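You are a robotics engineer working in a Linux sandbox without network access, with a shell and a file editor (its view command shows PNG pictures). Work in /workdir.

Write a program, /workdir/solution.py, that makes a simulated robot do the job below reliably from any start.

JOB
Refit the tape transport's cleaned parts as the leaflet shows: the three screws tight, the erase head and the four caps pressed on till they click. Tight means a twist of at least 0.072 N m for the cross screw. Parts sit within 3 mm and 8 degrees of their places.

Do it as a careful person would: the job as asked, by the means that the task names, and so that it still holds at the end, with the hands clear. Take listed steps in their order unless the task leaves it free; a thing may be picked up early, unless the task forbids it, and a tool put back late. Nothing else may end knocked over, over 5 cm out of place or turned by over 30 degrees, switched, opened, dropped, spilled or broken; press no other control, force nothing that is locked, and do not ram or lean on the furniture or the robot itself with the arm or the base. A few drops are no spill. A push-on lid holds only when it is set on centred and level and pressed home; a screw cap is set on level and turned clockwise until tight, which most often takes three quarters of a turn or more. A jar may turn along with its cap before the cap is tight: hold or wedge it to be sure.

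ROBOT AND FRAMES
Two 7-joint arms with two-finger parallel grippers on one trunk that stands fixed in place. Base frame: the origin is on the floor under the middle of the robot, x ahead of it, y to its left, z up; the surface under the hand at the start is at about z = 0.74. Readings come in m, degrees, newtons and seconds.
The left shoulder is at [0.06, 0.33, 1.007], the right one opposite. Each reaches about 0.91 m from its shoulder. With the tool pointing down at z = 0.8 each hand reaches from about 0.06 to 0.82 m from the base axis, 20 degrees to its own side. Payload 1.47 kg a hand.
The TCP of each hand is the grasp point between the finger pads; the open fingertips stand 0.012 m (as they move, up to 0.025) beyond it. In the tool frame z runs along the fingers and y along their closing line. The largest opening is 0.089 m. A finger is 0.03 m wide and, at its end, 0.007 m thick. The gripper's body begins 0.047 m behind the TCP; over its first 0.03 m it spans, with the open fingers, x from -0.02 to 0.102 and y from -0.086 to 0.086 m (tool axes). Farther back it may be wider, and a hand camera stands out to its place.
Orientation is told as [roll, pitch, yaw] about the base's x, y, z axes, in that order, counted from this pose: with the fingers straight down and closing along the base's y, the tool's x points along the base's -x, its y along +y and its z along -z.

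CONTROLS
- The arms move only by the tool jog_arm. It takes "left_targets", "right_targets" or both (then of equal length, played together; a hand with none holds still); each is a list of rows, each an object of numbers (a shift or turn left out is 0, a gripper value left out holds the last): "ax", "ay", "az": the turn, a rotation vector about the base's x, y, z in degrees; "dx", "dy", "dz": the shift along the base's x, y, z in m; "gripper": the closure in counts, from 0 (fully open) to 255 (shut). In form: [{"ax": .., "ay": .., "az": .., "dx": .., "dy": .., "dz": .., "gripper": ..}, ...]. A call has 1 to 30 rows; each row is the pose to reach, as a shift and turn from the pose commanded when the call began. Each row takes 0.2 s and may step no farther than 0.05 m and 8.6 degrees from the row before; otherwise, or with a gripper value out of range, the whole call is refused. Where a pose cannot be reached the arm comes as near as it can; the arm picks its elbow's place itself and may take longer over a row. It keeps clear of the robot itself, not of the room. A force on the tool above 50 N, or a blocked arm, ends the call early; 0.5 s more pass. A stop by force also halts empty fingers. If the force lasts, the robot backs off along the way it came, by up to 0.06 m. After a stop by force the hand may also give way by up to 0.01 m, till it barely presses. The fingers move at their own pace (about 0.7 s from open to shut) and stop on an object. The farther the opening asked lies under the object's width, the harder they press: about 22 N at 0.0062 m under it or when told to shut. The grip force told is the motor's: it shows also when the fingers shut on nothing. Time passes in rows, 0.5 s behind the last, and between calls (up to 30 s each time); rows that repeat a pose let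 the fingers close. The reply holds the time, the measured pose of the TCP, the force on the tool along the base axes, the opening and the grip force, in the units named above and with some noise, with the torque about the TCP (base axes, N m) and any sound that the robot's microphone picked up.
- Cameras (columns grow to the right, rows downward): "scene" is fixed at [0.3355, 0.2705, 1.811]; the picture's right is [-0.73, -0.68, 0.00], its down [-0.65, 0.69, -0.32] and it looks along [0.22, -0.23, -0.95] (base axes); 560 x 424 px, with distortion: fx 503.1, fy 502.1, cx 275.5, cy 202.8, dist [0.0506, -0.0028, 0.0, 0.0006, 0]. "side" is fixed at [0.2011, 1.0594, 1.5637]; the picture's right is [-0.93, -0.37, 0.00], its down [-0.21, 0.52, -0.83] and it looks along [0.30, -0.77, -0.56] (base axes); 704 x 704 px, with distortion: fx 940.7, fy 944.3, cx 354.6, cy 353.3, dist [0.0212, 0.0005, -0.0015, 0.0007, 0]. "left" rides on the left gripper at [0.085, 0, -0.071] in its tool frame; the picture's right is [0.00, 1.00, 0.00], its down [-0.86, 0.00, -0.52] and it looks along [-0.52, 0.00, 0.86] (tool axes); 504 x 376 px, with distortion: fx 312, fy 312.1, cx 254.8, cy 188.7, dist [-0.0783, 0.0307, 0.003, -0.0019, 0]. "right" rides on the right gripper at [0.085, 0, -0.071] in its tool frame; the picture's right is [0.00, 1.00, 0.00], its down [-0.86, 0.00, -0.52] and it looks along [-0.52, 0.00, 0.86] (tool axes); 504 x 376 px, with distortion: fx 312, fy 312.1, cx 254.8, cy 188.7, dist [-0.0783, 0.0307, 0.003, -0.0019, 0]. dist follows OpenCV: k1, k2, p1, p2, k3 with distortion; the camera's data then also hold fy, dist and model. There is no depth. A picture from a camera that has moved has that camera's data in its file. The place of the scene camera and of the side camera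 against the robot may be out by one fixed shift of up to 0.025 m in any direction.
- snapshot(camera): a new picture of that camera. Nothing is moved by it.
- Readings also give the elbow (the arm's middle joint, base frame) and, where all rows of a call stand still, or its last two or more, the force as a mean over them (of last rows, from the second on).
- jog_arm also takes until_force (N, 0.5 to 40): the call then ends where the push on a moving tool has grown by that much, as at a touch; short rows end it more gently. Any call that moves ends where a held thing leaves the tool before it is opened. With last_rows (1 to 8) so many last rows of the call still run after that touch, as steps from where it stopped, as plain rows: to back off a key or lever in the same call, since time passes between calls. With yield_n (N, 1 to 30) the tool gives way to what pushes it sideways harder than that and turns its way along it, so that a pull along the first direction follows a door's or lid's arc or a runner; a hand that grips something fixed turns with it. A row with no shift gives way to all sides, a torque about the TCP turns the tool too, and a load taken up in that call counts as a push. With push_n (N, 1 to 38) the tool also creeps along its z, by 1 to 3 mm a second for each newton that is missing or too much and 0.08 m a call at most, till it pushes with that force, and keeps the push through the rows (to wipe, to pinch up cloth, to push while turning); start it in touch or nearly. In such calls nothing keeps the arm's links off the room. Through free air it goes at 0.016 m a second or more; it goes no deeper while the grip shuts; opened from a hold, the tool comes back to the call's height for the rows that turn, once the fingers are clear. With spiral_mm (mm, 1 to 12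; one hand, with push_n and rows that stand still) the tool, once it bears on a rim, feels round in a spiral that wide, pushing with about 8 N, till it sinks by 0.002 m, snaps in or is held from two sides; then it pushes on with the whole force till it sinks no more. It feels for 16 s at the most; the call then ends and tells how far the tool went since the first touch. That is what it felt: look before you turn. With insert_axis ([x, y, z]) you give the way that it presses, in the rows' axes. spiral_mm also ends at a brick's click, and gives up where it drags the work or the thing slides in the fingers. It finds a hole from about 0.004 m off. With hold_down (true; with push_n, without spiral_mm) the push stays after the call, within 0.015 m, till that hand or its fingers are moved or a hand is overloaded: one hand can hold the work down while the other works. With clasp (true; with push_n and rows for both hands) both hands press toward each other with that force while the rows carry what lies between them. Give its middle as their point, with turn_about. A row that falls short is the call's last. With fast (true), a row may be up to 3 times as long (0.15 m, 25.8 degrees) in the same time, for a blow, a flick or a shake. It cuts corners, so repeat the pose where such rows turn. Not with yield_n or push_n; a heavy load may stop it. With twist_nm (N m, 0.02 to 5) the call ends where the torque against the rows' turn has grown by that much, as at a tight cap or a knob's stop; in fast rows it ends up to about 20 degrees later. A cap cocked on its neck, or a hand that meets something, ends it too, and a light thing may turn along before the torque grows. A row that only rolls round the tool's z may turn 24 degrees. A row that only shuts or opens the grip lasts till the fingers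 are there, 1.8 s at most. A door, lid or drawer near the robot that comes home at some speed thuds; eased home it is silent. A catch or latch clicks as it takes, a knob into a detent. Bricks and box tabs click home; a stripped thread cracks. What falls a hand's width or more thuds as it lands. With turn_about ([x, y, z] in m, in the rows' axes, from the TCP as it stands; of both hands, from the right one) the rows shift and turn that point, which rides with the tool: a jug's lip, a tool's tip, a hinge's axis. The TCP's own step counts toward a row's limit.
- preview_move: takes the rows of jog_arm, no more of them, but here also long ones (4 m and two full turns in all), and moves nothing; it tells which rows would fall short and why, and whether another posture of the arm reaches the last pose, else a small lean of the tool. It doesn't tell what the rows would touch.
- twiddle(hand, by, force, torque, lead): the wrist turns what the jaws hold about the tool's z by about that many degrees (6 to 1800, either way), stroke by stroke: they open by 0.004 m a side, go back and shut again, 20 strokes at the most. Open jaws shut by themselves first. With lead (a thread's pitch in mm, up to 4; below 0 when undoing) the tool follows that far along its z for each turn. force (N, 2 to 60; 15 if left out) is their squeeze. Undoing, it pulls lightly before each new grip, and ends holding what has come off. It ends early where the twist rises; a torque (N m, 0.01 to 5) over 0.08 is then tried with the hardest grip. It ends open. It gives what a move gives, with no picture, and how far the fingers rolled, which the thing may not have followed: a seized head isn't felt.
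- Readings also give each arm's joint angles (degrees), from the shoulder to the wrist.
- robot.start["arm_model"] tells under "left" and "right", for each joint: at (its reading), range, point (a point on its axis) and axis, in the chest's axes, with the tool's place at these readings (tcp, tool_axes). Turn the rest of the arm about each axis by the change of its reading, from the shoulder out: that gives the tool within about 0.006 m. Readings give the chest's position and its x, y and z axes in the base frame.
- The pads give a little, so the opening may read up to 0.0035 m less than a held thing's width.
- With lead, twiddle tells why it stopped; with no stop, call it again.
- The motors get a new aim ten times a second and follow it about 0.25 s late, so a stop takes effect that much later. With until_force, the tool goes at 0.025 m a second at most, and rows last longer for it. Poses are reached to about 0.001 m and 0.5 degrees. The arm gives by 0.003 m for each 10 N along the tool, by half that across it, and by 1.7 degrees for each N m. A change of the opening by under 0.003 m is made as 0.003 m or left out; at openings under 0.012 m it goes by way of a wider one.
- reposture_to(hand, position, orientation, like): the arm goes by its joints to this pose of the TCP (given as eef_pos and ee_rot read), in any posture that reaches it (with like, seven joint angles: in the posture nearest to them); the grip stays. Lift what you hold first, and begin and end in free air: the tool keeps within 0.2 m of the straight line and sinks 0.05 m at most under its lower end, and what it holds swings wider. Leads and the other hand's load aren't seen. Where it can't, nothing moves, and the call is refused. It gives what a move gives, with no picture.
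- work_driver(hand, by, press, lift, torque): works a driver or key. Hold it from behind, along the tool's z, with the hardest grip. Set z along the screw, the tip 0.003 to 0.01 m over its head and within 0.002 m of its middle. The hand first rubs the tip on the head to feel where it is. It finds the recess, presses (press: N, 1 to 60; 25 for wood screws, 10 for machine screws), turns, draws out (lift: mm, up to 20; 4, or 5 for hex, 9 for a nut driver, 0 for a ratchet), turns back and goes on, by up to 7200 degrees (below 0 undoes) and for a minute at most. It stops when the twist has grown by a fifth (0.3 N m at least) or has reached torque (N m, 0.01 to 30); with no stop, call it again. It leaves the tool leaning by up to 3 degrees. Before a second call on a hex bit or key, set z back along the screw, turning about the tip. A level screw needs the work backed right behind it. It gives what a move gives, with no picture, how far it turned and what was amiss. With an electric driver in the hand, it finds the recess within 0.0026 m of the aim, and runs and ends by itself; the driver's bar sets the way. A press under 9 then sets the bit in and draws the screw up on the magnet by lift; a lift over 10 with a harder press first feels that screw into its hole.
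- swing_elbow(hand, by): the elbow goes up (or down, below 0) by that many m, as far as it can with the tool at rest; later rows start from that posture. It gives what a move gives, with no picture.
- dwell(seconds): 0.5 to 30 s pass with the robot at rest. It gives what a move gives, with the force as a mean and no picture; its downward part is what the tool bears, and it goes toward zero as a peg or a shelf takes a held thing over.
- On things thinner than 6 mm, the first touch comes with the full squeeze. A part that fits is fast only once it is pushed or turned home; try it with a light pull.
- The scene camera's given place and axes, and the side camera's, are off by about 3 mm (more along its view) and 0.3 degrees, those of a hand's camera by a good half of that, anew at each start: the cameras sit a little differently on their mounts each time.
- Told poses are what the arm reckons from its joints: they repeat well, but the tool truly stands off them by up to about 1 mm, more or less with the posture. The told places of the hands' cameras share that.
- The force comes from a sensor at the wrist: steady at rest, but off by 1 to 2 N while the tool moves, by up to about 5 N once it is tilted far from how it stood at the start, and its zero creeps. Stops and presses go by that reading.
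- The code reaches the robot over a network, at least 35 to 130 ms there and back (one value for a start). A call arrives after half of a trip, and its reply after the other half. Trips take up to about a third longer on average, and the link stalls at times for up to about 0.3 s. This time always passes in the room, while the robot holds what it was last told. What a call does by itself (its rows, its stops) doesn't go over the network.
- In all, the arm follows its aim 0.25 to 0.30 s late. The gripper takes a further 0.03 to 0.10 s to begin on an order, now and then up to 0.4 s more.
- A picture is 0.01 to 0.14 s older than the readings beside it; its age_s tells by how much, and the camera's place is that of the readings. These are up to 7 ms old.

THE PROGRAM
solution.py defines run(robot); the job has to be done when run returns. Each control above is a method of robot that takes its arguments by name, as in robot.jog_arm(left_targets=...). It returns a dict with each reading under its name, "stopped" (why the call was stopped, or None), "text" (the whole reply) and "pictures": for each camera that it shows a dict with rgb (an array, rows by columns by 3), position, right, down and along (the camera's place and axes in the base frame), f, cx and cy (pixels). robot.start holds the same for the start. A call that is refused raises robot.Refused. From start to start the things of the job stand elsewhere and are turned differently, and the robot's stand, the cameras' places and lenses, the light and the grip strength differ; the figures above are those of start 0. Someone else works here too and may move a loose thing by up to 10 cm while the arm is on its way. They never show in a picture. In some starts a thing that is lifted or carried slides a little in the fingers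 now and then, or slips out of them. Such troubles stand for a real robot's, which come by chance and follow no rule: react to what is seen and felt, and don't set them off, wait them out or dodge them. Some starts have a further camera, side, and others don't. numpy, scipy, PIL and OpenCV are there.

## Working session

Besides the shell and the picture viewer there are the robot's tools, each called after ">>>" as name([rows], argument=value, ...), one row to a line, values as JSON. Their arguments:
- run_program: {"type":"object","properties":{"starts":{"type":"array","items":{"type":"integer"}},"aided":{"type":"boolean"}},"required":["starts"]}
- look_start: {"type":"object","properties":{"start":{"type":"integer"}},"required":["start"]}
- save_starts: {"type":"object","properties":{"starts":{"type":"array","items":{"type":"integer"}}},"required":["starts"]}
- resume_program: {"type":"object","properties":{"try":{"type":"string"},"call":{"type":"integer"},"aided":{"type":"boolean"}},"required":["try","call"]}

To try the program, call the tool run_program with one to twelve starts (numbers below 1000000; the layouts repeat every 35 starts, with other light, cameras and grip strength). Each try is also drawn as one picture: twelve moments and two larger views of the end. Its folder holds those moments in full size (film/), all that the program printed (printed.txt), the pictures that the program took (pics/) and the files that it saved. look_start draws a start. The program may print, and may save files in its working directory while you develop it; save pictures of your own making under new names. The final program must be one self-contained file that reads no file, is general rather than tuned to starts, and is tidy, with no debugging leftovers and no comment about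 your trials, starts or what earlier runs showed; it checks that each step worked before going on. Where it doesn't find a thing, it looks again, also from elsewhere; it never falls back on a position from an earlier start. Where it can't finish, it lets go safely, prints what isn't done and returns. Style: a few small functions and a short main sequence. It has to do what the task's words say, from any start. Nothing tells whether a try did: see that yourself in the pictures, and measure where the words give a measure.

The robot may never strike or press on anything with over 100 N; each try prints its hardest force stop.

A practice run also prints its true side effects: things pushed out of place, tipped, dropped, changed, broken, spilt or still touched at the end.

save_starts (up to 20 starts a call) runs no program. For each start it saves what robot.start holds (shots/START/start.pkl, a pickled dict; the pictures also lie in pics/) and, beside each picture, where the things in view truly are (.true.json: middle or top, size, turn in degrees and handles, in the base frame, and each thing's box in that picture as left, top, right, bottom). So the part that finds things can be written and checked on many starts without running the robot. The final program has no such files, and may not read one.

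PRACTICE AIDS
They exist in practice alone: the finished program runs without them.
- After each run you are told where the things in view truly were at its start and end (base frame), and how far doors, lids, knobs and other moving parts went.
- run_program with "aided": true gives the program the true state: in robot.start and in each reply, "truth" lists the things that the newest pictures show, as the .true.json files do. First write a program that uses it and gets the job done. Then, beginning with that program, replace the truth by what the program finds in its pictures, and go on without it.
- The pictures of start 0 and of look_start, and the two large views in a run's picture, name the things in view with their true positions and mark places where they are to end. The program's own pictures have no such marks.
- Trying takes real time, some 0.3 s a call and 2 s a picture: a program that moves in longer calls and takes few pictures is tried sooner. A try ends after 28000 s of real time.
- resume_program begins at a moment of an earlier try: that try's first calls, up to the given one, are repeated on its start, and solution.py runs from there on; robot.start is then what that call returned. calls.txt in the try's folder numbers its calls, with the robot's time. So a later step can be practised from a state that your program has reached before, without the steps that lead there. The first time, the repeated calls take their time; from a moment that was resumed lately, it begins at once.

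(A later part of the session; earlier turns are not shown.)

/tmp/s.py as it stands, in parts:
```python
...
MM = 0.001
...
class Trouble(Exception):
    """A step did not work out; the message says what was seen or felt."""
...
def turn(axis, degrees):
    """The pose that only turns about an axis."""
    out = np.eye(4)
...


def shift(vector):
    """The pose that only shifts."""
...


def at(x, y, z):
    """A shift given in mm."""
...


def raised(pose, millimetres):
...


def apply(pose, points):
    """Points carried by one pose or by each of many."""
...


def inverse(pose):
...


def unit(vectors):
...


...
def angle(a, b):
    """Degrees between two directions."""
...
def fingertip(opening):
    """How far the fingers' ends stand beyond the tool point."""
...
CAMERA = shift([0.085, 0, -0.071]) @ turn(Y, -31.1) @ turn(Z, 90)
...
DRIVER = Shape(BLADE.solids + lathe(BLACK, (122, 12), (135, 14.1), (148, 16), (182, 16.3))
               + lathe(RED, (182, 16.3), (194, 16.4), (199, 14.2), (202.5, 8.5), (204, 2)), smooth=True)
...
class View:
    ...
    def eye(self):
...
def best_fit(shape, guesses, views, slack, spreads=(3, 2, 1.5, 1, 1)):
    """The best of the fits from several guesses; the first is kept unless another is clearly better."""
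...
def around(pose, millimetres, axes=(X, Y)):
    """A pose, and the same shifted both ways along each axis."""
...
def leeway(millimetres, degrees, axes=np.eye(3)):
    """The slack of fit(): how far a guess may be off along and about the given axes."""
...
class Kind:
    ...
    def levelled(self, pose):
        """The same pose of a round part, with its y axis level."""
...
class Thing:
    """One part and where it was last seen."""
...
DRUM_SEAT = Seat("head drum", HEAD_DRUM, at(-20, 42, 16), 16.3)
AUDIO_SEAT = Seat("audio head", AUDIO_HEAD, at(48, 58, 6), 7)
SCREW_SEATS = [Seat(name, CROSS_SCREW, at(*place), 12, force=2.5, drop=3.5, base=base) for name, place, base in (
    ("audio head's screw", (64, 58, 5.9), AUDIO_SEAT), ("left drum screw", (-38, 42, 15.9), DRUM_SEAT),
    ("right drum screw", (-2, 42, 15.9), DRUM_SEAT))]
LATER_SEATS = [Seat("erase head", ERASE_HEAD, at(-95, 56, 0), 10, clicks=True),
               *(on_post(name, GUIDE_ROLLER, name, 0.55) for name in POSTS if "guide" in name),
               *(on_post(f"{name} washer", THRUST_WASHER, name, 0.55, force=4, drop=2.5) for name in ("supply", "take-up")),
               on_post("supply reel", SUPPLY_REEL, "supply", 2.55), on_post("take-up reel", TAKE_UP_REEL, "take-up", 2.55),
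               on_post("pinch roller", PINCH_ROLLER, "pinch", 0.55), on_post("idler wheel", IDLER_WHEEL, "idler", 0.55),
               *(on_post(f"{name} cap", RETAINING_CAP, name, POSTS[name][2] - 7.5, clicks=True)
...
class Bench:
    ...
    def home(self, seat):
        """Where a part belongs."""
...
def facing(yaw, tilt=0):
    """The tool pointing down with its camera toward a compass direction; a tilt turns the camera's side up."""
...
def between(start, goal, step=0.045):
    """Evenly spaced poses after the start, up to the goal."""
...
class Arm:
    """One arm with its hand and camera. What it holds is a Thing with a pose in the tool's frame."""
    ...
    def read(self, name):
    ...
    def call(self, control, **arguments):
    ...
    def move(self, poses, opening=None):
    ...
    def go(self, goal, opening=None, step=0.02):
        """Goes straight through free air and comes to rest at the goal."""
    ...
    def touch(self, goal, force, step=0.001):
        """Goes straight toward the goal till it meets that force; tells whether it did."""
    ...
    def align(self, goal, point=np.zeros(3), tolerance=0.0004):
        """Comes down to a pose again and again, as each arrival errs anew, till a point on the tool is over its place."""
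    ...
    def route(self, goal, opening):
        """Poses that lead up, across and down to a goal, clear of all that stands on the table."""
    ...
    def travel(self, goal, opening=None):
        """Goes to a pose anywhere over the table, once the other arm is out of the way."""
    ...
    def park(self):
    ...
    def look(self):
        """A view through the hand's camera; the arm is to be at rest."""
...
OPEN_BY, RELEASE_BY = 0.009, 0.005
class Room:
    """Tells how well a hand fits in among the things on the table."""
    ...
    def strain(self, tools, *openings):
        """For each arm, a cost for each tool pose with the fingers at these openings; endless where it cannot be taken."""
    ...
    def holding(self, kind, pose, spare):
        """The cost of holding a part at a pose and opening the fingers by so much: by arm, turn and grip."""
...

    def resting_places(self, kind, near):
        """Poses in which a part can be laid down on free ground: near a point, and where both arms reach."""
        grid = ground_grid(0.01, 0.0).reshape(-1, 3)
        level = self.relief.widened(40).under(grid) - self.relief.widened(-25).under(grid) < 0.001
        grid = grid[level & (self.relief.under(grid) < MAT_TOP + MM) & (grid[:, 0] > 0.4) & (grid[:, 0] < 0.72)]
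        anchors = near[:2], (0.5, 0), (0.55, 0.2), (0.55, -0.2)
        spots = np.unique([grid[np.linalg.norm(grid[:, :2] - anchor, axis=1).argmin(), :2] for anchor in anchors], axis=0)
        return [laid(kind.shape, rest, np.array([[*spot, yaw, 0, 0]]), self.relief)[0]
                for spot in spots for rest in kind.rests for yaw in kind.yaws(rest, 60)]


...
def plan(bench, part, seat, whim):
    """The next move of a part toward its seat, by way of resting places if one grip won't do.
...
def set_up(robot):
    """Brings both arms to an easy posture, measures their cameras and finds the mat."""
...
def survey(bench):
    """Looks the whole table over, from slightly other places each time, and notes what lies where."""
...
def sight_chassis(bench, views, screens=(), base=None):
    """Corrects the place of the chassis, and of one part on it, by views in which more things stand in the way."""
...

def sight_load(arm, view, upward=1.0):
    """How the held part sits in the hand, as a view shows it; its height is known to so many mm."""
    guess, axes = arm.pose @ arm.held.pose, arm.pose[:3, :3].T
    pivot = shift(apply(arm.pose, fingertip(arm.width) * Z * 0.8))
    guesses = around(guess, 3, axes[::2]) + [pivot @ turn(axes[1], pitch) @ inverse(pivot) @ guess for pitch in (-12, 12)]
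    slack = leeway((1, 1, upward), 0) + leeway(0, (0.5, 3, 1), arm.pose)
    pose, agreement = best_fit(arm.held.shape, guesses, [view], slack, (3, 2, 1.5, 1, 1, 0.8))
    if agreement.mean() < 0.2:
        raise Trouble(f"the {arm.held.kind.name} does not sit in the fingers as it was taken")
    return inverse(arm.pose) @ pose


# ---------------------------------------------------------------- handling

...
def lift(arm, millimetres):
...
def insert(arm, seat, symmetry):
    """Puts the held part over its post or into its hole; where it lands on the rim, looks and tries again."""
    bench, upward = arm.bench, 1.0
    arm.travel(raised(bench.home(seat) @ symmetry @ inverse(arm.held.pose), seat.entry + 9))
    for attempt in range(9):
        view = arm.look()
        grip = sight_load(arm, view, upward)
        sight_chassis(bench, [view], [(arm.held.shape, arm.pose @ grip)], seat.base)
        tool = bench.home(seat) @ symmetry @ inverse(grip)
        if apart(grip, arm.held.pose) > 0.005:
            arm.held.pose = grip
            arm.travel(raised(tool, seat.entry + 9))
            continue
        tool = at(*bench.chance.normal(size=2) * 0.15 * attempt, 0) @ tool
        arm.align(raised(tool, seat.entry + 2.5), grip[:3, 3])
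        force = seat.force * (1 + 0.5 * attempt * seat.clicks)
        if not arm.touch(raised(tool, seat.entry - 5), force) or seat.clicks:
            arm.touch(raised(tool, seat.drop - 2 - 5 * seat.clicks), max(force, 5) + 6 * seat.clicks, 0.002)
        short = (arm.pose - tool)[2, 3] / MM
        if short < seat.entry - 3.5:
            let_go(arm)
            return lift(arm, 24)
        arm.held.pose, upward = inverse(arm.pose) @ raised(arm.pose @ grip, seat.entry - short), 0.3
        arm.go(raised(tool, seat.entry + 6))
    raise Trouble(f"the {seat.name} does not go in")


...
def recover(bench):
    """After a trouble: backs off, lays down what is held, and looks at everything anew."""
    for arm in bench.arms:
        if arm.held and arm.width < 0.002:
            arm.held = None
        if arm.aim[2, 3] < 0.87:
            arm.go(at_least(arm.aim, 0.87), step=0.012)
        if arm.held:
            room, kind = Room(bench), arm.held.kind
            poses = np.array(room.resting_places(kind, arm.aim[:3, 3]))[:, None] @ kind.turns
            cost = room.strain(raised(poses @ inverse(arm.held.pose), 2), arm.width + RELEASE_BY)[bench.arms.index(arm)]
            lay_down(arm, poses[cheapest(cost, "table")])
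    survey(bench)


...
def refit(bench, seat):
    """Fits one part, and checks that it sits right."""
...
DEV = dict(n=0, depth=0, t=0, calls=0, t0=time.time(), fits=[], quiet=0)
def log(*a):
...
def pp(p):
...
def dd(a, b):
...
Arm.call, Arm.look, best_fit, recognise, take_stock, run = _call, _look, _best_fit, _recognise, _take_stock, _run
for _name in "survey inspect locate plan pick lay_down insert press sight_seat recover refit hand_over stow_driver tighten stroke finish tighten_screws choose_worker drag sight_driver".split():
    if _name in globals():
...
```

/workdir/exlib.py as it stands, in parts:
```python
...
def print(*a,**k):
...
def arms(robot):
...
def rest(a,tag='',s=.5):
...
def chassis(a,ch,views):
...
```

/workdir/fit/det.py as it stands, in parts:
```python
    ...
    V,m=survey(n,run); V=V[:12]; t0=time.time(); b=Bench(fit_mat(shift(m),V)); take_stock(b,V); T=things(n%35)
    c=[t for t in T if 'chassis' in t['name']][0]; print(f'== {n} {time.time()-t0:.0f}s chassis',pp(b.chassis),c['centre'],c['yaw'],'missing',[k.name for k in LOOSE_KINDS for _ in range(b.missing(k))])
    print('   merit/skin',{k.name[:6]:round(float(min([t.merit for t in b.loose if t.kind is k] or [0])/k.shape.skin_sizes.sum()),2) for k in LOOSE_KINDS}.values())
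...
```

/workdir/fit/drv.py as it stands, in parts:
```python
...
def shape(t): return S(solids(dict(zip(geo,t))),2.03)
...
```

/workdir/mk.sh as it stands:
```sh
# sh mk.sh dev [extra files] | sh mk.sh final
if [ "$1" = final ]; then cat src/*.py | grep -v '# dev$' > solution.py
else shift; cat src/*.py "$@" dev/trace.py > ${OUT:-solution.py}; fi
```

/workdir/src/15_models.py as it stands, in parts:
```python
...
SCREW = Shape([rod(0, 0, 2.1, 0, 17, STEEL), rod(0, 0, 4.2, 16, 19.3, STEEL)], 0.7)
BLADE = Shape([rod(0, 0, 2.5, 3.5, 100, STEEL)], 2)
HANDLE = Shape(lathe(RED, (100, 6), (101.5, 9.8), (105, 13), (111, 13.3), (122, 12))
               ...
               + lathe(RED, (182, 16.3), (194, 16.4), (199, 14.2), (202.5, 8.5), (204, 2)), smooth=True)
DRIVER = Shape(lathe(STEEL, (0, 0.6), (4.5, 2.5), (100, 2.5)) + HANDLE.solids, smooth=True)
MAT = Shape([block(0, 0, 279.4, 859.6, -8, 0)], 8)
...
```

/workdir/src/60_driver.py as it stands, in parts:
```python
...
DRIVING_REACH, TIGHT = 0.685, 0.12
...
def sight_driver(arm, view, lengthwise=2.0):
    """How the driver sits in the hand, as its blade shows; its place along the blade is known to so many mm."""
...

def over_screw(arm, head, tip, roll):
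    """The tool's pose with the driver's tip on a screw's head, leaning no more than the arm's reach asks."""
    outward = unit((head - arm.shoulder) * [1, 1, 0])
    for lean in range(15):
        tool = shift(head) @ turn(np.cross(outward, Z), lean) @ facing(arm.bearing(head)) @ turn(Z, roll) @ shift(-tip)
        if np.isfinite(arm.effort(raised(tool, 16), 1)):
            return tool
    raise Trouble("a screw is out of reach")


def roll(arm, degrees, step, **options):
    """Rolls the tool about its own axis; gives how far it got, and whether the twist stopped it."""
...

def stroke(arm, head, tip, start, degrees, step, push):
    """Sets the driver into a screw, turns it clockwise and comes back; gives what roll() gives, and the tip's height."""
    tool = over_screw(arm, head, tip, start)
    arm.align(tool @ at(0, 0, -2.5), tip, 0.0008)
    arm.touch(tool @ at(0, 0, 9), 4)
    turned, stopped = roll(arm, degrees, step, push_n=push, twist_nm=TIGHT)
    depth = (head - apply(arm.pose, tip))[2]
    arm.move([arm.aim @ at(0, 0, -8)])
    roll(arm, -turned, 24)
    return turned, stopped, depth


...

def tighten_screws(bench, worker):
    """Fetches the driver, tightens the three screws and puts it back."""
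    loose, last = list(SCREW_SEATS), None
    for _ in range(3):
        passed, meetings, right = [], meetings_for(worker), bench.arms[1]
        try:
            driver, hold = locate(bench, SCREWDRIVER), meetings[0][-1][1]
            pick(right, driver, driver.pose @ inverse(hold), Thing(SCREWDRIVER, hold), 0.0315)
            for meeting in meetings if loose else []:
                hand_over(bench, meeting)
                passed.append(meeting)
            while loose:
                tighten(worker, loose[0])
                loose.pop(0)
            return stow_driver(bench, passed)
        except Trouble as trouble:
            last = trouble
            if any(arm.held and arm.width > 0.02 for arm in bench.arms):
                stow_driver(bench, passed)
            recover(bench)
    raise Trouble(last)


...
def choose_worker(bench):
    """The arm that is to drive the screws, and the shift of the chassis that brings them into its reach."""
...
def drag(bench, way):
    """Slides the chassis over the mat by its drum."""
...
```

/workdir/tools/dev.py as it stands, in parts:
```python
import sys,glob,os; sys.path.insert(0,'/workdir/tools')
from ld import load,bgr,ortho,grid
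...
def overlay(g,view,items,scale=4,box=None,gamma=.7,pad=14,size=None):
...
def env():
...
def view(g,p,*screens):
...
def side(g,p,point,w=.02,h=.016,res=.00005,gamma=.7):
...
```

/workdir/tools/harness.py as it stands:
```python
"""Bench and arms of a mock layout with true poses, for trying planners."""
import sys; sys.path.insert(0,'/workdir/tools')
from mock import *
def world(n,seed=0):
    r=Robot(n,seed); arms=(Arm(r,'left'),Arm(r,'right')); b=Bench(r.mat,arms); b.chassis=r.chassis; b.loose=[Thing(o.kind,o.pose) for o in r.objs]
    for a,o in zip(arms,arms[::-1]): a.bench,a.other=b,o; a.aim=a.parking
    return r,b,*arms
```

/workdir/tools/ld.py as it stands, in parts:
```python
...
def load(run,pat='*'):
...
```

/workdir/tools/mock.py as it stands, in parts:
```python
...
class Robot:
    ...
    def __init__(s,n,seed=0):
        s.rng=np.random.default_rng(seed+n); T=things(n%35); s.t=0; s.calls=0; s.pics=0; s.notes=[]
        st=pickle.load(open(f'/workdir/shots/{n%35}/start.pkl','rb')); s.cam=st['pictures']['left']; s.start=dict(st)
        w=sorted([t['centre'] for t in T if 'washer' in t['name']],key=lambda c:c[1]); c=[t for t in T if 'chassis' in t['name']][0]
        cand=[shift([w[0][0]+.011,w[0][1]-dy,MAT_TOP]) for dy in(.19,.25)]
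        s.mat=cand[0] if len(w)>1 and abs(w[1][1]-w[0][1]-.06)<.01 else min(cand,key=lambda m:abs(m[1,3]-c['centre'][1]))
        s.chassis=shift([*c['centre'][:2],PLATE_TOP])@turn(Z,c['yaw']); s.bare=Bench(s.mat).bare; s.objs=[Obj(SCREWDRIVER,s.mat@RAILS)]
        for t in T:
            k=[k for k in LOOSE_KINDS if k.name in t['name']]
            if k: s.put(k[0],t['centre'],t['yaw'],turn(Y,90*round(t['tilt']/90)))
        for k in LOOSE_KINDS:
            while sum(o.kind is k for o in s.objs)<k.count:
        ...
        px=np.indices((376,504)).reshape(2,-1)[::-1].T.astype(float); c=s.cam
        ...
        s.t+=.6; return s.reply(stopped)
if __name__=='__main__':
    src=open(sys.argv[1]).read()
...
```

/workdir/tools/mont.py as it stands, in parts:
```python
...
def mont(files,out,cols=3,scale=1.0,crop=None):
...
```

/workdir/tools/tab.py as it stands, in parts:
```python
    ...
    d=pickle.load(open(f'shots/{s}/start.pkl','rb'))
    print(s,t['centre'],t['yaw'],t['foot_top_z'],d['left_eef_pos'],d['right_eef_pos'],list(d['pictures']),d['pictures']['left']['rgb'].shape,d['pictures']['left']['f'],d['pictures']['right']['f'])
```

View /workdir/v/a.png

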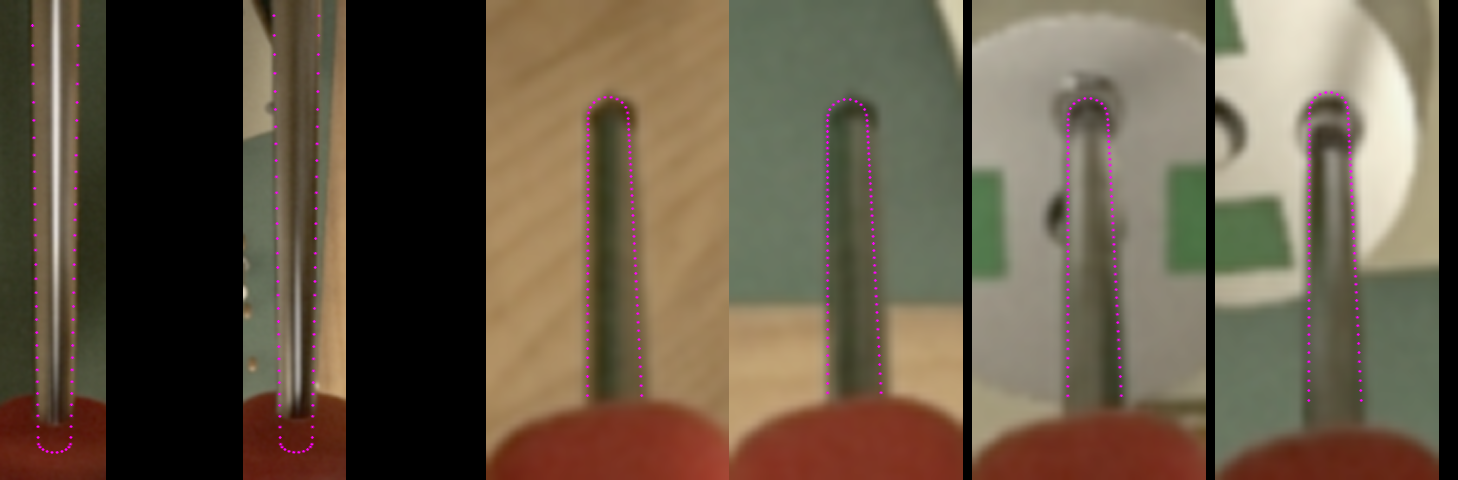

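```bash
cd /workdir && sed -i 's/BLADE = Shape(\[rod(0, 0, 2.5, 3.5, 100, STEEL)\], 2)/BLADE = Shape([rod(0, 0, 3, 4, 99.5, STEEL)], 2)/; s/lathe(STEEL, (0, 0.6), (4.5, 2.5), (100, 2.5))/lathe(STEEL, (0, 0.6), (4.5, 3), (100, 3))/' src/15_models.py && python fit/blade.py; grep -n -A40 'refit . erase' mock/20/log.txt | cut -c1-220
```

```text
018 000* [122.6   0.2  27.8] [-80.3   0.2   7.1] 0.032
018 001* [123.7  -0.3  23.5] [-79.8  -0.3   9.7] 0.032
018 004* [ -1.1  -0.  180. ] [  0.1  -0.  -24. ] 0.0292
018 005* [ -1.4  -0.2 180. ] [  0.2   0.1 -24. ] 0.0292
023 000* [  0.3  -0.2 180. ] [ -0.  -0. -24.] 0.0292
023 011* [  1.4   0.3 180. ] [ -0.2  -0.2 -24. ] 0.0297
256:  618.7 #406  refit . erase head
257-  618.7 #406   locate . erase head
258-  618.7 #406    inspect . erase head [464.0, 82.0, 749.4]
259-  626.4 #412     -> <erase head [483.1, 71.8, 748.9, -132.2, 90.0, 15.1] [0.56, 2.58, 1.0]> 
260-  626.4 #412    -> <erase head [483.1, 71.8, 748.9, -132.2, 90.0, 15.1] [0.56, 2.58, 1.0]> 
261-  626.4 #412   plan . <erase head [483.1, 71.8, 748.9, -132.2, 90.0, 15.1] [0.56, 2.58, 1.0]> erase head 0
262-  626.4 #412    -> (R, [450.5, 92.7, 763.0, -180.0, -67.5, -32.6], <erase head [1.8, 0.0, 41.2, 180.0, -22.5, 180.0] []>, 0.0136, None, [0.0, 0.0, 0.0, 0.0, 0.0, 180.0]) 
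263-  626.4 #412   pick R <erase head [483.1, 71.8, 748.9, -132.2, 90.0, 15.1] [0.56, 2.58, 1.0]> [450.5, 92.7, 763.0, -180.0, -67.5, -32.6] <erase head [1.8, 0.0, 41.2, 180.0, -22.5, 180.0] []> 0.0136
264-  633.1 #415    . R jog_ 10 {'until_force': 5} [450.5, 92.7, 767.0] F[0.0, 0.0, 0.0] T[0.0, 0.0, 0.0] w22.6/0 
265-  634.9 #416    . R jog_ 6 {'until_force': 3} [450.5, 92.7, 762.3] F[0.0, 0.0, 0.0] T[0.0, 0.0, 0.0] w22.6/0 
266-  635.9 #417    . R jog_ 2 {} [450.5, 92.7, 762.3] F[0.0, 0.0, 0.0] T[0.0, 0.0, 0.0] w13.0/0 
267-  637.3 #418   insert R erase head [0.0, 0.0, 0.0, 0.0, 0.0, 180.0]
268-  643.9 #421    fit erase head v[65] moved [0.0, 2.7, -0.6, 3.1, -0.0, 0.0] agree 0.42 n78
269-  643.9 #421    fit CHASSIS v[65] moved [0.4, -0.5, 0.1, -0.0, 0.0, 0.2] agree 0.68 n390
270-  646.6 #424    fit erase head v[66] moved [-0.0, 0.9, -1.5, -2.6, -0.0, -0.0] agree 0.46 n82
271-  646.6 #424    fit CHASSIS v[66] moved [0.1, -0.0, -0.0, -0.0, -0.0, 0.0] agree 0.69 n411
272-  649.7 #426    . R jog_ 9 {'until_force': 10.5} [643.9, 133.3, 827.6] F[0.0, 0.0, 0.0] T[0.0, 0.0, 0.0] w13.0/0 
273-  650.5 #427    . R jog_ 9 {'until_force': 16.5} [643.9, 133.3, 827.3] F[0.0, 0.0, 0.0] T[0.0, 0.0, 0.0] w13.0/0 
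274-  651.7 #429    fit erase head v[67] moved [0.0, 0.0, -2.9, 0.3, 0.0, -0.1] agree 0.44 n82
275-  651.7 #429    fit CHASSIS v[67] moved [-0.0, 0.0, -0.0, -0.0, 0.0, -0.0] agree 0.68 n388
276-  654.8 #431    . R jog_ 9 {'until_force': 14.0} [643.9, 133.3, 827.7] F[0.0, 0.0, 0.0] T[0.0, 0.0, 0.0] w13.0/0 
277-  655.6 #432    . R jog_ 9 {'until_force': 20.0} [643.9, 133.3, 827.4] F[0.0, 0.0, 0.0] T[0.0, 0.0, 0.0] w13.0/0 
278-  656.8 #434    fit erase head v[68] moved [-0.0, 0.1, -2.9, 0.0, 0.0, -0.0] agree 0.45 n82
279-  656.8 #434    fit CHASSIS v[68] moved [-0.0, -0.1, 0.1, -0.0, -0.0, 0.0] agree 0.68 n390
280-  659.9 #436    . R jog_ 9 {'until_force': 17.5} [642.2, 133.4, 827.5] F[0.0, 0.0, 0.0] T[0.0, 0.0, 0.0] w13.0/0 
281-  660.7 #437    . R jog_ 9 {'until_force': 23.5} [642.2, 133.4, 827.1] F[0.0, 0.0, 0.0] T[0.0, 0.0, 0.0] w13.0/0 
282-  661.9 #439    fit erase head v[69] moved [0.0, -0.1, -3.0, 0.7, -0.0, -0.0] agree 0.44 n81
283-  661.9 #439    fit CHASSIS v[69] moved [-0.1, 0.0, 0.1, -0.0, 0.0, -0.1] agree 0.67 n395
284-  665.0 #441    . R jog_ 9 {'until_force': 21.0} [643.4, 134.7, 827.8] F[0.0, 0.0, 0.0] T[0.0, 0.0, 0.0] w13.0/0 
285-  665.8 #442    . R jog_ 9 {'until_force': 27.0} [643.4, 134.7, 827.4] F[0.0, 0.0, 0.0] T[0.0, 0.0, 0.0] w13.0/0 
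286-  667.0 #444    fit erase head v[70] moved [-0.0, 0.0, -2.9, -0.1, 0.0, -0.0] agree 0.45 n81
287-  667.0 #444    fit CHASSIS v[70] moved [0.1, -0.0, 0.1, -0.0, 0.0, 0.0] agree 0.68 n395
288-  671.3 #447    . R jog_ 9 {'until_force': 24.5} [644.5, 134.8, 827.6] F[0.0, 0.0, 0.0] T[0.0, 0.0, 0.0] w13.0/0 
289-  672.1 #448    . R jog_ 9 {'until_force': 30.5} [644.5, 134.8, 827.3] F[0.0, 0.0, 0.0] T[0.0, 0.0, 0.0] w13.0/0 
290-  673.3 #450    fit erase head v[71] moved [-0.0, -0.1, -3.0, 0.1, 0.0, -0.0] agree 0.44 n80
291-  673.3 #450    fit CHASSIS v[71] moved [0.0, 0.1, -0.0, 0.0, 0.0, -0.0] agree 0.69 n387
292-  676.4 #452    . R jog_ 9 {'until_force': 28.0} [641.8, 134.5, 827.7] F[0.0, 0.0, 0.0] T[0.0, 0.0, 0.0] w13.0/0 
293-  677.2 #453    . R jog_ 9 {'until_force': 34.0} [641.8, 134.5, 827.4] F[0.0, 0.0, 0.0] T[0.0, 0.0, 0.0] w13.0/0 
294-  678.4 #455    fit erase head v[72] moved [0.0, 0.1, -2.9, -0.0, -0.0, -0.0] agree 0.44 n81
295-  678.4 #455    fit CHASSIS v[72] moved [-0.0, -0.0, 0.0, 0.0, 0.0, -0.0] agree 0.67 n397
296-  682.7 #458    . R jog_ 9 {'until_force': 31.5} [644.1, 133.9, 827.8] F[0.0, 0.0, 0.0] T[0.0, 0.0, 0.0] w13.0/0 
```

View /workdir/v/a.png

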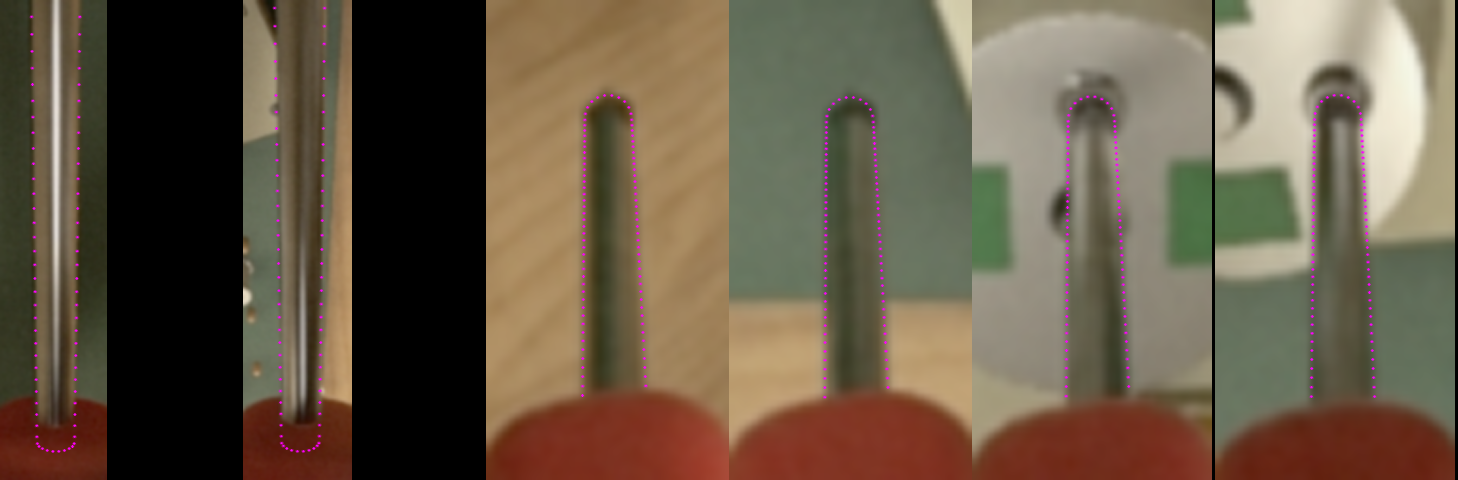

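```bash
cd /workdir && cat > tools/fits.py <<'E'
"""python tools/fits.py DIR views [names] : overlays of the logged fits (magenta = result, green = first guess with G=1)"""
import sys,pickle; sys.path.insert(0,'/workdir/tools')
from dev import *
g=env(); S={k:v for k,v in g.items() if isinstance(v,g['Shape'])}; S.update({k.name:k.shape for k in g['LOOSE_KINDS']})
def fits(d):
    out=[]
    with open(d+'/fits.pkl','rb') as f:
        while True:
            try: out.append(pickle.load(f))
            except EOFError: return out
def snap(d,n):
    r=pickle.load(open(glob.glob(f'{d}/snap_{n:03d}_*.pkl')[0],'rb')); p=r['pictures'][r['side']]; p['r']=r
    return view(g,p,(g['palm'](.0888),r['tool'])),r
def rundir(d): return d if os.path.isdir(d) else f'/workdir/runs/0{d.split("/")[0]}_start{d.split("/")[1]}'
if __name__=='__main__':
    I=[]; size=int(os.environ.get('S',330))
    for spec in sys.argv[1:]:
        d,views,*names=spec.split(':'); d=rundir(d); F=fits(d)
        for n in map(int,views.split(',')):
            v,r=snap(d,n); f=[x for x in F if n in x[1] and (x[0]!='CHASSIS' if not names else any(k in x[0] for k in names[0].split(',')))]
            items=[(S[x[0]],x[3]) for x in f[-1:]]+[(S[x[0]],x[2]) for x in f[-1:] if os.environ.get('G')]
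            im=overlay(g,v,items or [(g['CAP'],np.eye(4))],size=size,pad=int(os.environ.get('P',18)),box=None if items else (0,0,504,376))
            cv2.putText(im,f'{d.split("start")[-1][-6:]}:{n}',(2,12),0,.45,(0,255,255),1); I.append(im)
    mont(I,'/workdir/v/a.png',int(os.environ.get('C',4)))
E
G=1 python tools/fits.py mock/20:65,66,67,68; cat /tmp/m1.txt | tail -3 | cut -c1-200
```

```text
   MOCK t=649 touch rim
Stopped: no hand can get at the table. Not done: erase head, left guide, middle guide, right guide, supply washer, take-up washer, supply reel, take-up reel, pinch roller, idler wheel, supply cap, idl
== layout 20: t=696 calls 468 pics 74 cpu 144 seated 5 of 19; tight [1356, 1350, 1356] driver off 2 chassis off [-125.   15.]
```

View /workdir/v/a.png

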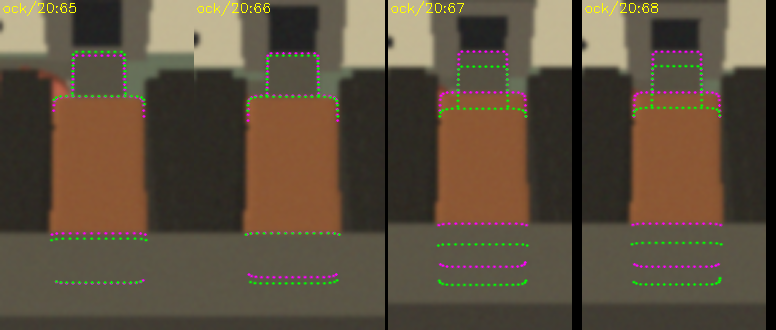

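```bash
cd /workdir && python - <<'E'
s=open('src/50_skills.py').read()
a=s.index('def sight_load'); b=s.index('# ---------------------------------------------------------------- handling')
s=s[:a]+'''def sight_load(arm, view):
    """How the held part sits in the hand, as a view shows it; its distance from the camera is taken as known."""
    guess, closing = arm.pose @ arm.held.pose, arm.pose[:3, 1]
    ray, pivot = unit(apply(guess, arm.held.shape.middle) - view.eye), shift(apply(arm.pose, fingertip(arm.width) * Z * 0.8))
    axes = np.array([np.cross(closing, ray), closing, ray])
    guesses = around(guess, 2.5, axes[:1]) + [pivot @ turn(closing, pitch) @ inverse(pivot) @ guess for pitch in (-12, 12)]
    slack = leeway((1, 0.5, 0.06), 0, axes.T) + leeway(0, (0.5, 2, 1), arm.pose)
    pose, agreement = best_fit(arm.held.shape, guesses, [view], slack, (3, 2, 1.5, 1, 1, 0.8))
    if agreement.mean() < 0.2:
        raise Trouble(f"the {arm.held.kind.name} does not sit in the fingers as it was taken")
    return inverse(arm.pose) @ pose


'''+s[b:]
s=s.replace("    bench, upward = arm.bench, 1.0\n","    bench = arm.bench\n").replace("sight_load(arm, view, upward)","sight_load(arm, view)")
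s=s.replace("""        arm.held.pose, upward = inverse(arm.pose) @ raised(arm.pose @ grip, seat.entry - short), 0.3
""","""        ray, too_high = (grip - arm.mount)[:3, 3], short - np.clip(short, seat.entry - 1.5, seat.entry)
        arm.held.pose = shift(-ray * too_high * MM / (arm.pose[2, :3] @ ray)) @ grip
""")
s=s.replace("""            poses = np.array(room.resting_places(kind, arm.aim[:3, 3]))[:, None] @ kind.turns
            cost = room.strain(raised(poses @ inverse(arm.held.pose), 2), arm.width + RELEASE_BY)[bench.arms.index(arm)]
""","""            poses = np.array(room.resting_places(kind, arm.aim[:3, 3], [facing(0) @ arm.held.pose]))[:, None] @ kind.turns
            cost = room.strain(raised(poses @ inverse(arm.held.pose), 2), arm.width + RELEASE_BY)[bench.arms.index(arm)]
            cost += 9 * (np.min([abs(poses[..., 2, :3] - rest[2, :3]).sum(-1) for rest in kind.rests], axis=0) > 0.1)
""")
open('src/50_skills.py','w').write(s)
s=open('src/40_plan.py').read()
s=s.replace("def resting_places(self, kind, near):","def resting_places(self, kind, near, more_rests=()):").replace("for spot in spots for rest in kind.rests for yaw","for spot in spots for rest in [*kind.rests, *more_rests] for yaw")
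open('src/40_plan.py','w').write(s)
s=open('src/60_driver.py').read()
a=s.index('def stroke'); b=s.index('def tighten_screws')
s=s[:a]+'''def gauge(arm):
    """Measures how far the driver's tip stands out, by a light touch on the plate of the chassis."""
    spot, tip = apply(arm.bench.chassis, at(22, 28, 0.2)[:3, 3]), arm.held.pose[:3, 3]
    above, tool = over_screw(arm, spot + 0.06 * Z, tip), over_screw(arm, spot, tip)
    arm.travel(above)
    arm.move(between(arm.aim, raised(tool, 18), 0.02))
    if not arm.touch(raised(tool, -15), 3, 0.002):
        raise Trouble("the screwdriver's tip meets nothing")
    arm.held.pose = shift(Z * (apply(arm.pose, tip) - spot)[2]) @ arm.held.pose
    arm.move(between(arm.aim, above, 0.02))


def stroke(arm, head, tip, degrees, step, push):
    """Sets the driver into a screw, turns it clockwise and comes back; gives what roll() gives, and the tip's depth."""
    tool = over_screw(arm, head, tip)
    arm.align(tool @ at(0, 0, -2.5), tip, 0.0008)
    arm.touch(tool @ at(0, 0, 9), 4)
    log("touch", (head - apply(arm.pose, tip)) / MM)  # dev
    turned, stopped = roll(arm, degrees, step, push_n=push, twist_nm=TIGHT)
    depth = (head - apply(arm.pose, tip))[2]
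    log("end", (head - apply(arm.pose, tip)) / MM)  # dev
    arm.move([arm.aim @ at(0, 0, -8)])
    roll(arm, -turned, 24)
    return turned, stopped, depth


def tighten(arm, seat):
    """Drives a screw that stands in its hole till the twist shows that it is tight."""
    bench, total = arm.bench, 0
    head, tip = apply(bench.home(seat), 0.0193 * Z), arm.held.pose[:3, 3]
    arm.travel(over_screw(arm, head + 0.032 * Z, tip))
    arm.go(raised(over_screw(arm, head, tip), 20))
    view = arm.look()
    arm.held.pose = sight_driver(arm, view, 0.1)
    sight_chassis(bench, [view], [(DRIVER, arm.pose @ arm.held.pose)])
    head, tip = apply(bench.chassis @ seat.pose, 0.0193 * Z), arm.held.pose[:3, 3]
    for _ in range(8):
        turned, stopped, depth = stroke(arm, head - Z * min(total / 360, 4) * 0.0007, tip, *((270, 24, 7) if total < 1000 else (180, 9, 11)))
        total += turned
        if stopped and total > 900:
            break
    finish(arm, head - 0.0029 * Z, tip, seat)
    arm.go(over_screw(arm, head + 0.032 * Z, tip))


def finish(arm, head, tip, seat):
    stroke(arm, head, tip, 90, 6, 11)
    if seat is SCREW_SEATS[2]:
        return
    arm.go(over_screw(arm, head + 0.005 * Z, tip, 0))
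    try:
        arm.call("work_driver", hand=arm.side, by=270, press=10, lift=4, torque=0.13)
    except arm.robot.Refused as refusal:
        log("REFUSED", refusal)
        arm.call("dwell", seconds=0.5)
    log("end", (head - apply(arm.pose, tip)) / MM)
    arm.aim = arm.pose
    lift(arm, 12)
    arm.travel(over_screw(arm, head + 0.032 * Z, tip))


'''+s[b:]
s=s.replace("def over_screw(arm, head, tip, roll):","def over_screw(arm, head, tip, roll=-140):")
s=s.replace("""            while loose:
                tighten""","""            while loose:
                if len(loose) == 3: gauge(worker)
                tighten""")
open('src/60_driver.py','w').write(s)
E
cat > dev/round1.py <<'E'


# ================================================================ development variants
BUDGET = 52 * 60
VARIANTS = VARIANT_TABLE


class TimeUp(Exception):
    pass


def _budget(self, control, _inner=Arm.call, **k):
    if time.time() - DEV["t0"] > BUDGET:
        raise TimeUp()
    return _inner(self, control, **k)


Arm.call = _budget


def run(robot):
    variant = VARIANTS.get(tuple(robot.start["left_eef_pos"]), "parts")
    log("variant", variant)
    bench = set_up(robot)
    log("mounts", [dd(CAMERA, arm.mount) for arm in bench.arms], "mat", pp(bench.mat))
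    survey(bench)
    worker, way = choose_worker(bench)
    steps = [lambda: drag(bench, way)] * bool(way.any())
    steps += [lambda seat=seat: refit(bench, seat) for seat in [DRUM_SEAT, AUDIO_SEAT, *SCREW_SEATS]]
    steps += [lambda: tighten_screws(bench, worker)] * (variant == "driver")
    steps += [lambda seat=seat: refit(bench, seat) for seat in LATER_SEATS]
    try:
        for step in steps:
            try:
                step()
            except (Trouble, robot.Refused, KeyError) as trouble:
                log("STEP FAILED", repr(trouble))
                print("failed:", trouble)
        for arm in bench.arms:
            arm.park()
    except TimeUp:
        print("time up")
E
cat > tools/variants.py <<'E'
"""python tools/variants.py dev/roundN.py driver:1,2,3 other:4 -> /tmp/variant.py"""
import sys,pickle
T={tuple(pickle.load(open(f'/workdir/shots/{n}/start.pkl','rb'))['left_eef_pos']):a.split(':')[0] for a in sys.argv[2:] for n in a.split(':')[1].split(',')}
open('/tmp/variant.py','w').write(open(sys.argv[1]).read().replace('VARIANT_TABLE',repr(T)))
E
sed -i 's/tighten stroke finish/gauge tighten stroke finish/' dev/trace.py
sed -i 's/    for attempt in range(7):\r//' src/50_skills.py
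python tools/variants.py dev/round1.py driver:20,9; OUT=/tmp/s.py sh mk.sh dev /tmp/variant.py;  export OMP_NUM_THREADS=1; (timeout 560 python tools/mock.py /tmp/s.py 3 > /tmp/m0.txt 2>&1 & timeout 560 python tools/mock.py /tmp/s.py 9 > /tmp/m1.txt 2>&1; wait); cut -c1-250 /tmp/m0.txt /tmp/m1.txt | grep -v 'seated [a-z]\|laid screw ' ; grep -h '!!\|CRASH' mock/3/log.txt mock/9/log.txt
```

```text
== layout 3
failed: no hand can get at the screw
   MOCK t=533 touch load
   MOCK t=604 touch load
   MOCK t=644 touch fingers
== layout 9
   MOCK t=217 touch load
   MOCK t=287 touch load
   MOCK t=357 touch load
   MOCK t=473 touch load
   MOCK t=531 tight audio head's screw
   MOCK t=639 tight left drum screw
   MOCK t=745 tight right drum screw
   MOCK t=810 touch load
   MOCK t=811 laid screwdriver drop -0.5
failed: no hand can get at the erase head
   MOCK t=1291 touch fingers
   MOCK t=1331 touch fingers
   MOCK t=1361 touch fingers
   MOCK t=1422 laid supply reel drop 0.0
  194.3 #163    !! Trouble no hand can get at the screw 
  239.1 #208    !! Trouble no hand can get at the screw 
  284.1 #253    !! Trouble no hand can get at the screw 
  329.1 #298    !! Trouble no hand can get at the screw 
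  373.3 #343    !! Trouble no hand can get at the screw 
  416.9 #388    !! Trouble no hand can get at the screw 
  460.9 #433    !! Trouble no hand can get at the screw 
  498.3 #472   !! Trouble no hand can get at the screw 
  658.5 #571    !! Trouble no hand can get at the erase head 
  703.1 #616    !! Trouble no hand can get at the erase head 
  749.1 #661    !! Trouble no hand can get at the erase head 
  795.9 #706    !! Trouble no hand can get at the erase head 
  819.0 #496    !! Trouble no hand can get at the erase head 
  866.4 #543    !! Trouble no hand can get at the erase head 
  913.2 #590    !! Trouble no hand can get at the erase head 
  960.0 #637    !! Trouble no hand can get at the erase head 
 1008.4 #684    !! Trouble no hand can get at the erase head 
 1056.4 #731    !! Trouble no hand can get at the erase head 
 1102.8 #778    !! Trouble no hand can get at the erase head 
 1140.8 #817   !! Trouble no hand can get at the erase head 
 1362.0 #967    !! Trouble the fingers met something beside the supply reel 
 1422.4 #1020   !! Trouble the fingers did not find the supply reel 
```

```bash
cd /workdir && cat > tools/plans.py <<'E'
import sys; sys.path.insert(0,'/workdir/tools')
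from harness import *
pick_=sys.argv[2].split(',') if len(sys.argv)>2 else ['']
for n in (map(int,sys.argv[1].split(',')) if ':' not in sys.argv[1] else range(*map(int,sys.argv[1].split(':')))):
    r,b,L,R=world(n); t0=time.time(); w,way=choose_worker(b); b.chassis=shift(way)@b.chassis; out=[]
    for seat in [DRUM_SEAT,AUDIO_SEAT,*SCREW_SEATS,*LATER_SEATS]:
        part=next(t for t in b.loose if t.kind is seat.kind); s=''
        try:
          if any(k in seat.name for k in pick_):
            for k in range(4):
                arm,tool,held,width,stop,sym=plan(b,part,seat,0); arm.other.aim=arm.other.parking
                arm.route(raised(tool,36),width+OPEN_BY); arm.aim=raised(tool,36); arm.held=held; b.loose.remove(part)
                end=(b.home(seat) if stop is None else stop)@sym@inverse(held.pose); goal=raised(end,seat.entry+9 if stop is None else 14)
                s+=f' {arm.side[0]}{angle(tool[:3,2],-Z):.0f}>{angle(end[:3,2],-Z):.0f}'
                if stop is not None: part=Thing(seat.kind,seat.kind.levelled(stop@sym))
                try: arm.route(goal,width)
                finally: b.loose.append(part); arm.held=None
                arm.aim=goal
                if stop is None: break
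        except Trouble as e:
            s+=f' FAIL({e})'; room=Room(b,part); s+=f" start {room.holding(seat.kind,part.pose,OPEN_BY).min((1,2)).round(1)} end {room.holding(seat.kind,raised(b.home(seat),seat.drop),RELEASE_BY).min((1,2)).round(1)}"
        b.loose.remove(part); b.fitted[seat]=Thing(seat.kind,seat.pose)
        if s and (len(pick_[0]) or 'FAIL' in s or len(s)>9 or max(map(int,s[2:].split('>')))>30): out.append(seat.name.replace(' ','')[:7]+s)
    print(n,w.side[0],(way[:2]*1e3).round(),f'{time.time()-t0:.0f}s','; '.join(out),flush=True)
E
export OMP_NUM_THREADS=1; (timeout 560 python tools/plans.py 0:18 > /tmp/m0.txt 2>&1 & timeout 560 python tools/plans.py 18:35 > /tmp/m1.txt 2>&1; wait); cat /tmp/m0.txt /tmp/m1.txt
```

```text
0 r [0. 0.] 28s audiohe l0>0 r60>22; leftdru l7>7 l68>15; rightdr r0>0 r68>15; erasehe r68>22
1 r [0. 0.] 23s audiohe r52>30; leftdru r0>0 r60>22; rightdr l0>0 l68>15; erasehe FAIL(no hand can get at the erase head) start [0.2 inf] end [2.4 0.2]; idlerwh l38>38
2 r [0. 0.] 25s audiohe r52>30; leftdru l0>0 r68>15; rightdr l0>0 r68>15; erasehe FAIL(no hand can get at the erase head) start [inf 0.3] end [0.8 0.4]
3 l [-20.  10.] 32s audiohe FAIL(no hand can get at the screw) start [0.3 0.4] end [0.3 0.9]; leftdru r8>8 r68>15; rightdr r0>0 r68>15; erasehe FAIL(no hand can get at the erase head) start [0.2 0.2] end [0.2 0.2]; take-up FAIL(no hand can get at the retaining cap) start [inf 0.4] end [0.4 0.3]
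4 r [-35. -15.] 25s audiohe r0>0 r60>22; leftdru l0>0 l68>15; rightdr r0>0 r68>15; erasehe r60>30
5 r [0. 0.] 34s audiohe l0>0 l60>22; leftdru FAIL(no hand can get at the screw) start [0.6 inf] end [0.5 0.2]; rightdr r0>0 l60>22; erasehe l7>8 r60>30; rightgu l15>0 r52>38
6 r [0. 0.] 30s audiohe r15>15 l68>15; leftdru r0>0 r68>15; rightdr l8>7 l68>15; erasehe FAIL(no hand can get at the erase head) start [inf 0.3] end [1.  0.2]
7 r [0. 0.] 36s audiohe r60>22; leftdru l0>0 r68>15; rightdr l8>7 r68>15; erasehe r0>0 r60>30; middleg r15>0 r60>30; pinchca FAIL(no hand can get at the retaining cap) start [inf inf] end [inf 0.2]
8 r [0. 0.] 29s audiohe l0>0 r68>15; leftdru l0>0 r68>15; rightdr l0>0 l68>15; erasehe l0>0 r68>22
9 r [-15. -10.] 32s audiohe l0>0 r60>22; leftdru r0>0 r68>15; rightdr r0>0 r68>15; erasehe FAIL(no hand can get at the erase head) start [inf 0.2] end [0.5 0.4]; pinchca FAIL(no hand can get at the retaining cap) start [inf inf] end [1.4 0.2]
10 r [0. 0.] 30s audiohe l0>0 r60>22; leftdru r60>22; rightdr r0>0 r68>15; erasehe l60>30; leftgui l15>0 r52>38
11 r [-15. -10.] 27s audiohe l0>0 r60>22; leftdru l0>0 r68>15; rightdr r0>0 r68>15; erasehe FAIL(no hand can get at the erase head) start [0.2 0.2] end [0.5 0.4]; rightgu l45>45
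12 l [0. 0.] 27s audiohe r0>0 r60>22; leftdru l0>0 l68>15; rightdr l0>0 l60>22; erasehe r30>60
13 r [0. 0.] 31s audiohe l0>0 l60>22; leftdru l0>0 r0>0 r60>22; rightdr l0>0 l68>15; erasehe FAIL(no hand can get at the erase head) start [0.2 inf] end [1.9 0.2]
14 r [-20.  -5.] 27s audiohe r0>0 r68>15; leftdru r0>0 r68>15; rightdr r0>0 r68>15; erasehe l60>30
15 l [0. 0.] 37s audiohe l0>0 l60>22; leftdru r7>7 l68>15; rightdr l0>0 r68>15; erasehe r0>0 r68>22; leftgui l21>15 l60>30; pinchca FAIL(no hand can get at the retaining cap) start [inf inf] end [0.1 0.1]
16 r [0. 0.] 25s audiohe l0>0 r68>15; leftdru r60>22; rightdr r7>7 r68>15; erasehe r0>0 r68>22
17 r [-15. -40.] 25s audiohe l0>0 r60>22; leftdru l68>15; rightdr r7>7 r68>15; erasehe l0>0 r68>22; pinchro l38>38
18 r [0. 0.] 30s audiohe l8>8 r68>15; leftdru l0>0 r68>15; rightdr r0>0 r68>15; erasehe FAIL(no hand can get at the erase head) start [inf 0.6] end [0.2 0.2]
19 l [0. 0.] 28s audiohe l0>0 l60>22; leftdru l0>0 l68>15; rightdr l0>0 l68>15; erasehe FAIL(no hand can get at the erase head) start [0.5 0.5] end [0.2 0.2]
20 l [-125.   15.] 21s audiohe l45>38; leftdru l68>15; rightdr l60>22; erasehe r68>22; middleg FAIL(no hand can get at the guide roller) start [inf inf] end [0.2 0.2]
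21 l [0. 0.] 35s audiohe FAIL(no hand can get at the screw) start [0.4 0.5] end [0.3 1.3]; leftdru l0>0 r68>15; rightdr r0>0 r68>15; erasehe l0>0 l68>22; rightgu l21>15 l52>38
22 r [-55. -25.] 26s audiohe r15>15 r7>7; audiohe l7>7 r60>22; leftdru r68>15; rightdr l0>0 r68>15; erasehe r0>0 l68>22
23 r [-40. -55.] 24s audiohe l0>0 r60>22; leftdru r68>15; rightdr FAIL(no hand can get at the screw) start [inf inf] end [0.8 0.2]; erasehe l0>0 r68>22
24 l [-50.  55.] 27s audiohe l45>38; leftdru r0>0 l60>22; rightdr l0>0 r68>15; erasehe r0>0 l68>22; supplyw FAIL(no hand can get at the thrust washer) start [inf inf] end [0.1 0.3]
25 l [0. 0.] 33s audiohe r8>7 l60>22; leftdru r0>0 l68>15; rightdr FAIL(no hand can get at the screw) start [inf inf] end [0.1 0.2]; erasehe r68>22; middleg l15>0 r52>38
26 r [0. 0.] 40s audiohe r0>0 l60>22; leftdru r0>0 r68>15; rightdr r0>0 l68>15; erasehe r8>8 l60>30; supplyc FAIL(no hand can get at the retaining cap) start [inf inf] end [0.8 0.2]; idlerca FAIL(no hand can get at the retaining cap) start [inf inf] end [0.5 0.3]; pinchca FAIL(no hand can get at the retaining cap) start [inf 0.5] end [0.2 0.3]
27 r [-35. -10.] 25s audiohe r45>38; leftdru l0>0 l68>15; rightdr r68>15; erasehe r8>7 r60>30; supplyc FAIL(no hand can get at the retaining cap) start [inf 0.5] end [0.2 0.1]
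28 l [0. 0.] 25s audiohe r52>30; leftdru r0>0 r68>15; rightdr r0>0 r68>15; erasehe FAIL(no hand can get at the erase head) start [0.2 inf] end [0.4 0.4]
29 r [0. 0.] 27s audiohe r0>0 r60>22; leftdru l0>0 r68>15; rightdr r0>0 r68>15; erasehe l68>22
30 r [0. 0.] 31s audiohe r0>0 r60>22; leftdru r0>0 r68>15; rightdr r38>38 r0>0 l68>15; erasehe l8>7 r60>30
31 r [-75. -40.] 39s audiohe r8>7 r60>22; leftdru FAIL(no hand can get at the screw) start [inf inf] end [0.5 0.3]; rightdr l0>0 r68>15; erasehe FAIL(no hand can get at the erase head) start [inf 0.2] end [0.5 0.4]; leftgui FAIL(no hand can get at the guide roller) start [inf inf] end [0.3 0.2]; middleg l27>22 r60>30
32 r [-35. -15.] 24s audiohe l0>0 r60>22; leftdru l0>0 r60>22; rightdr r68>15; erasehe l7>7 r60>30
33 l [0. 0.] 28s audiohe r0>0 l60>22; leftdru r0>0 l68>15; rightdr l0>0 r68>15; erasehe r0>0 r68>22
34 l [0. 0.] 27s audiohe FAIL(no hand can get at the screw) start [0.3 inf] end [0.3 0.4]; leftdru FAIL(no hand can get at the screw) start [inf inf] end [0.1 0.1]; rightdr l0>0 l68>15; erasehe l0>0 l60>30
```

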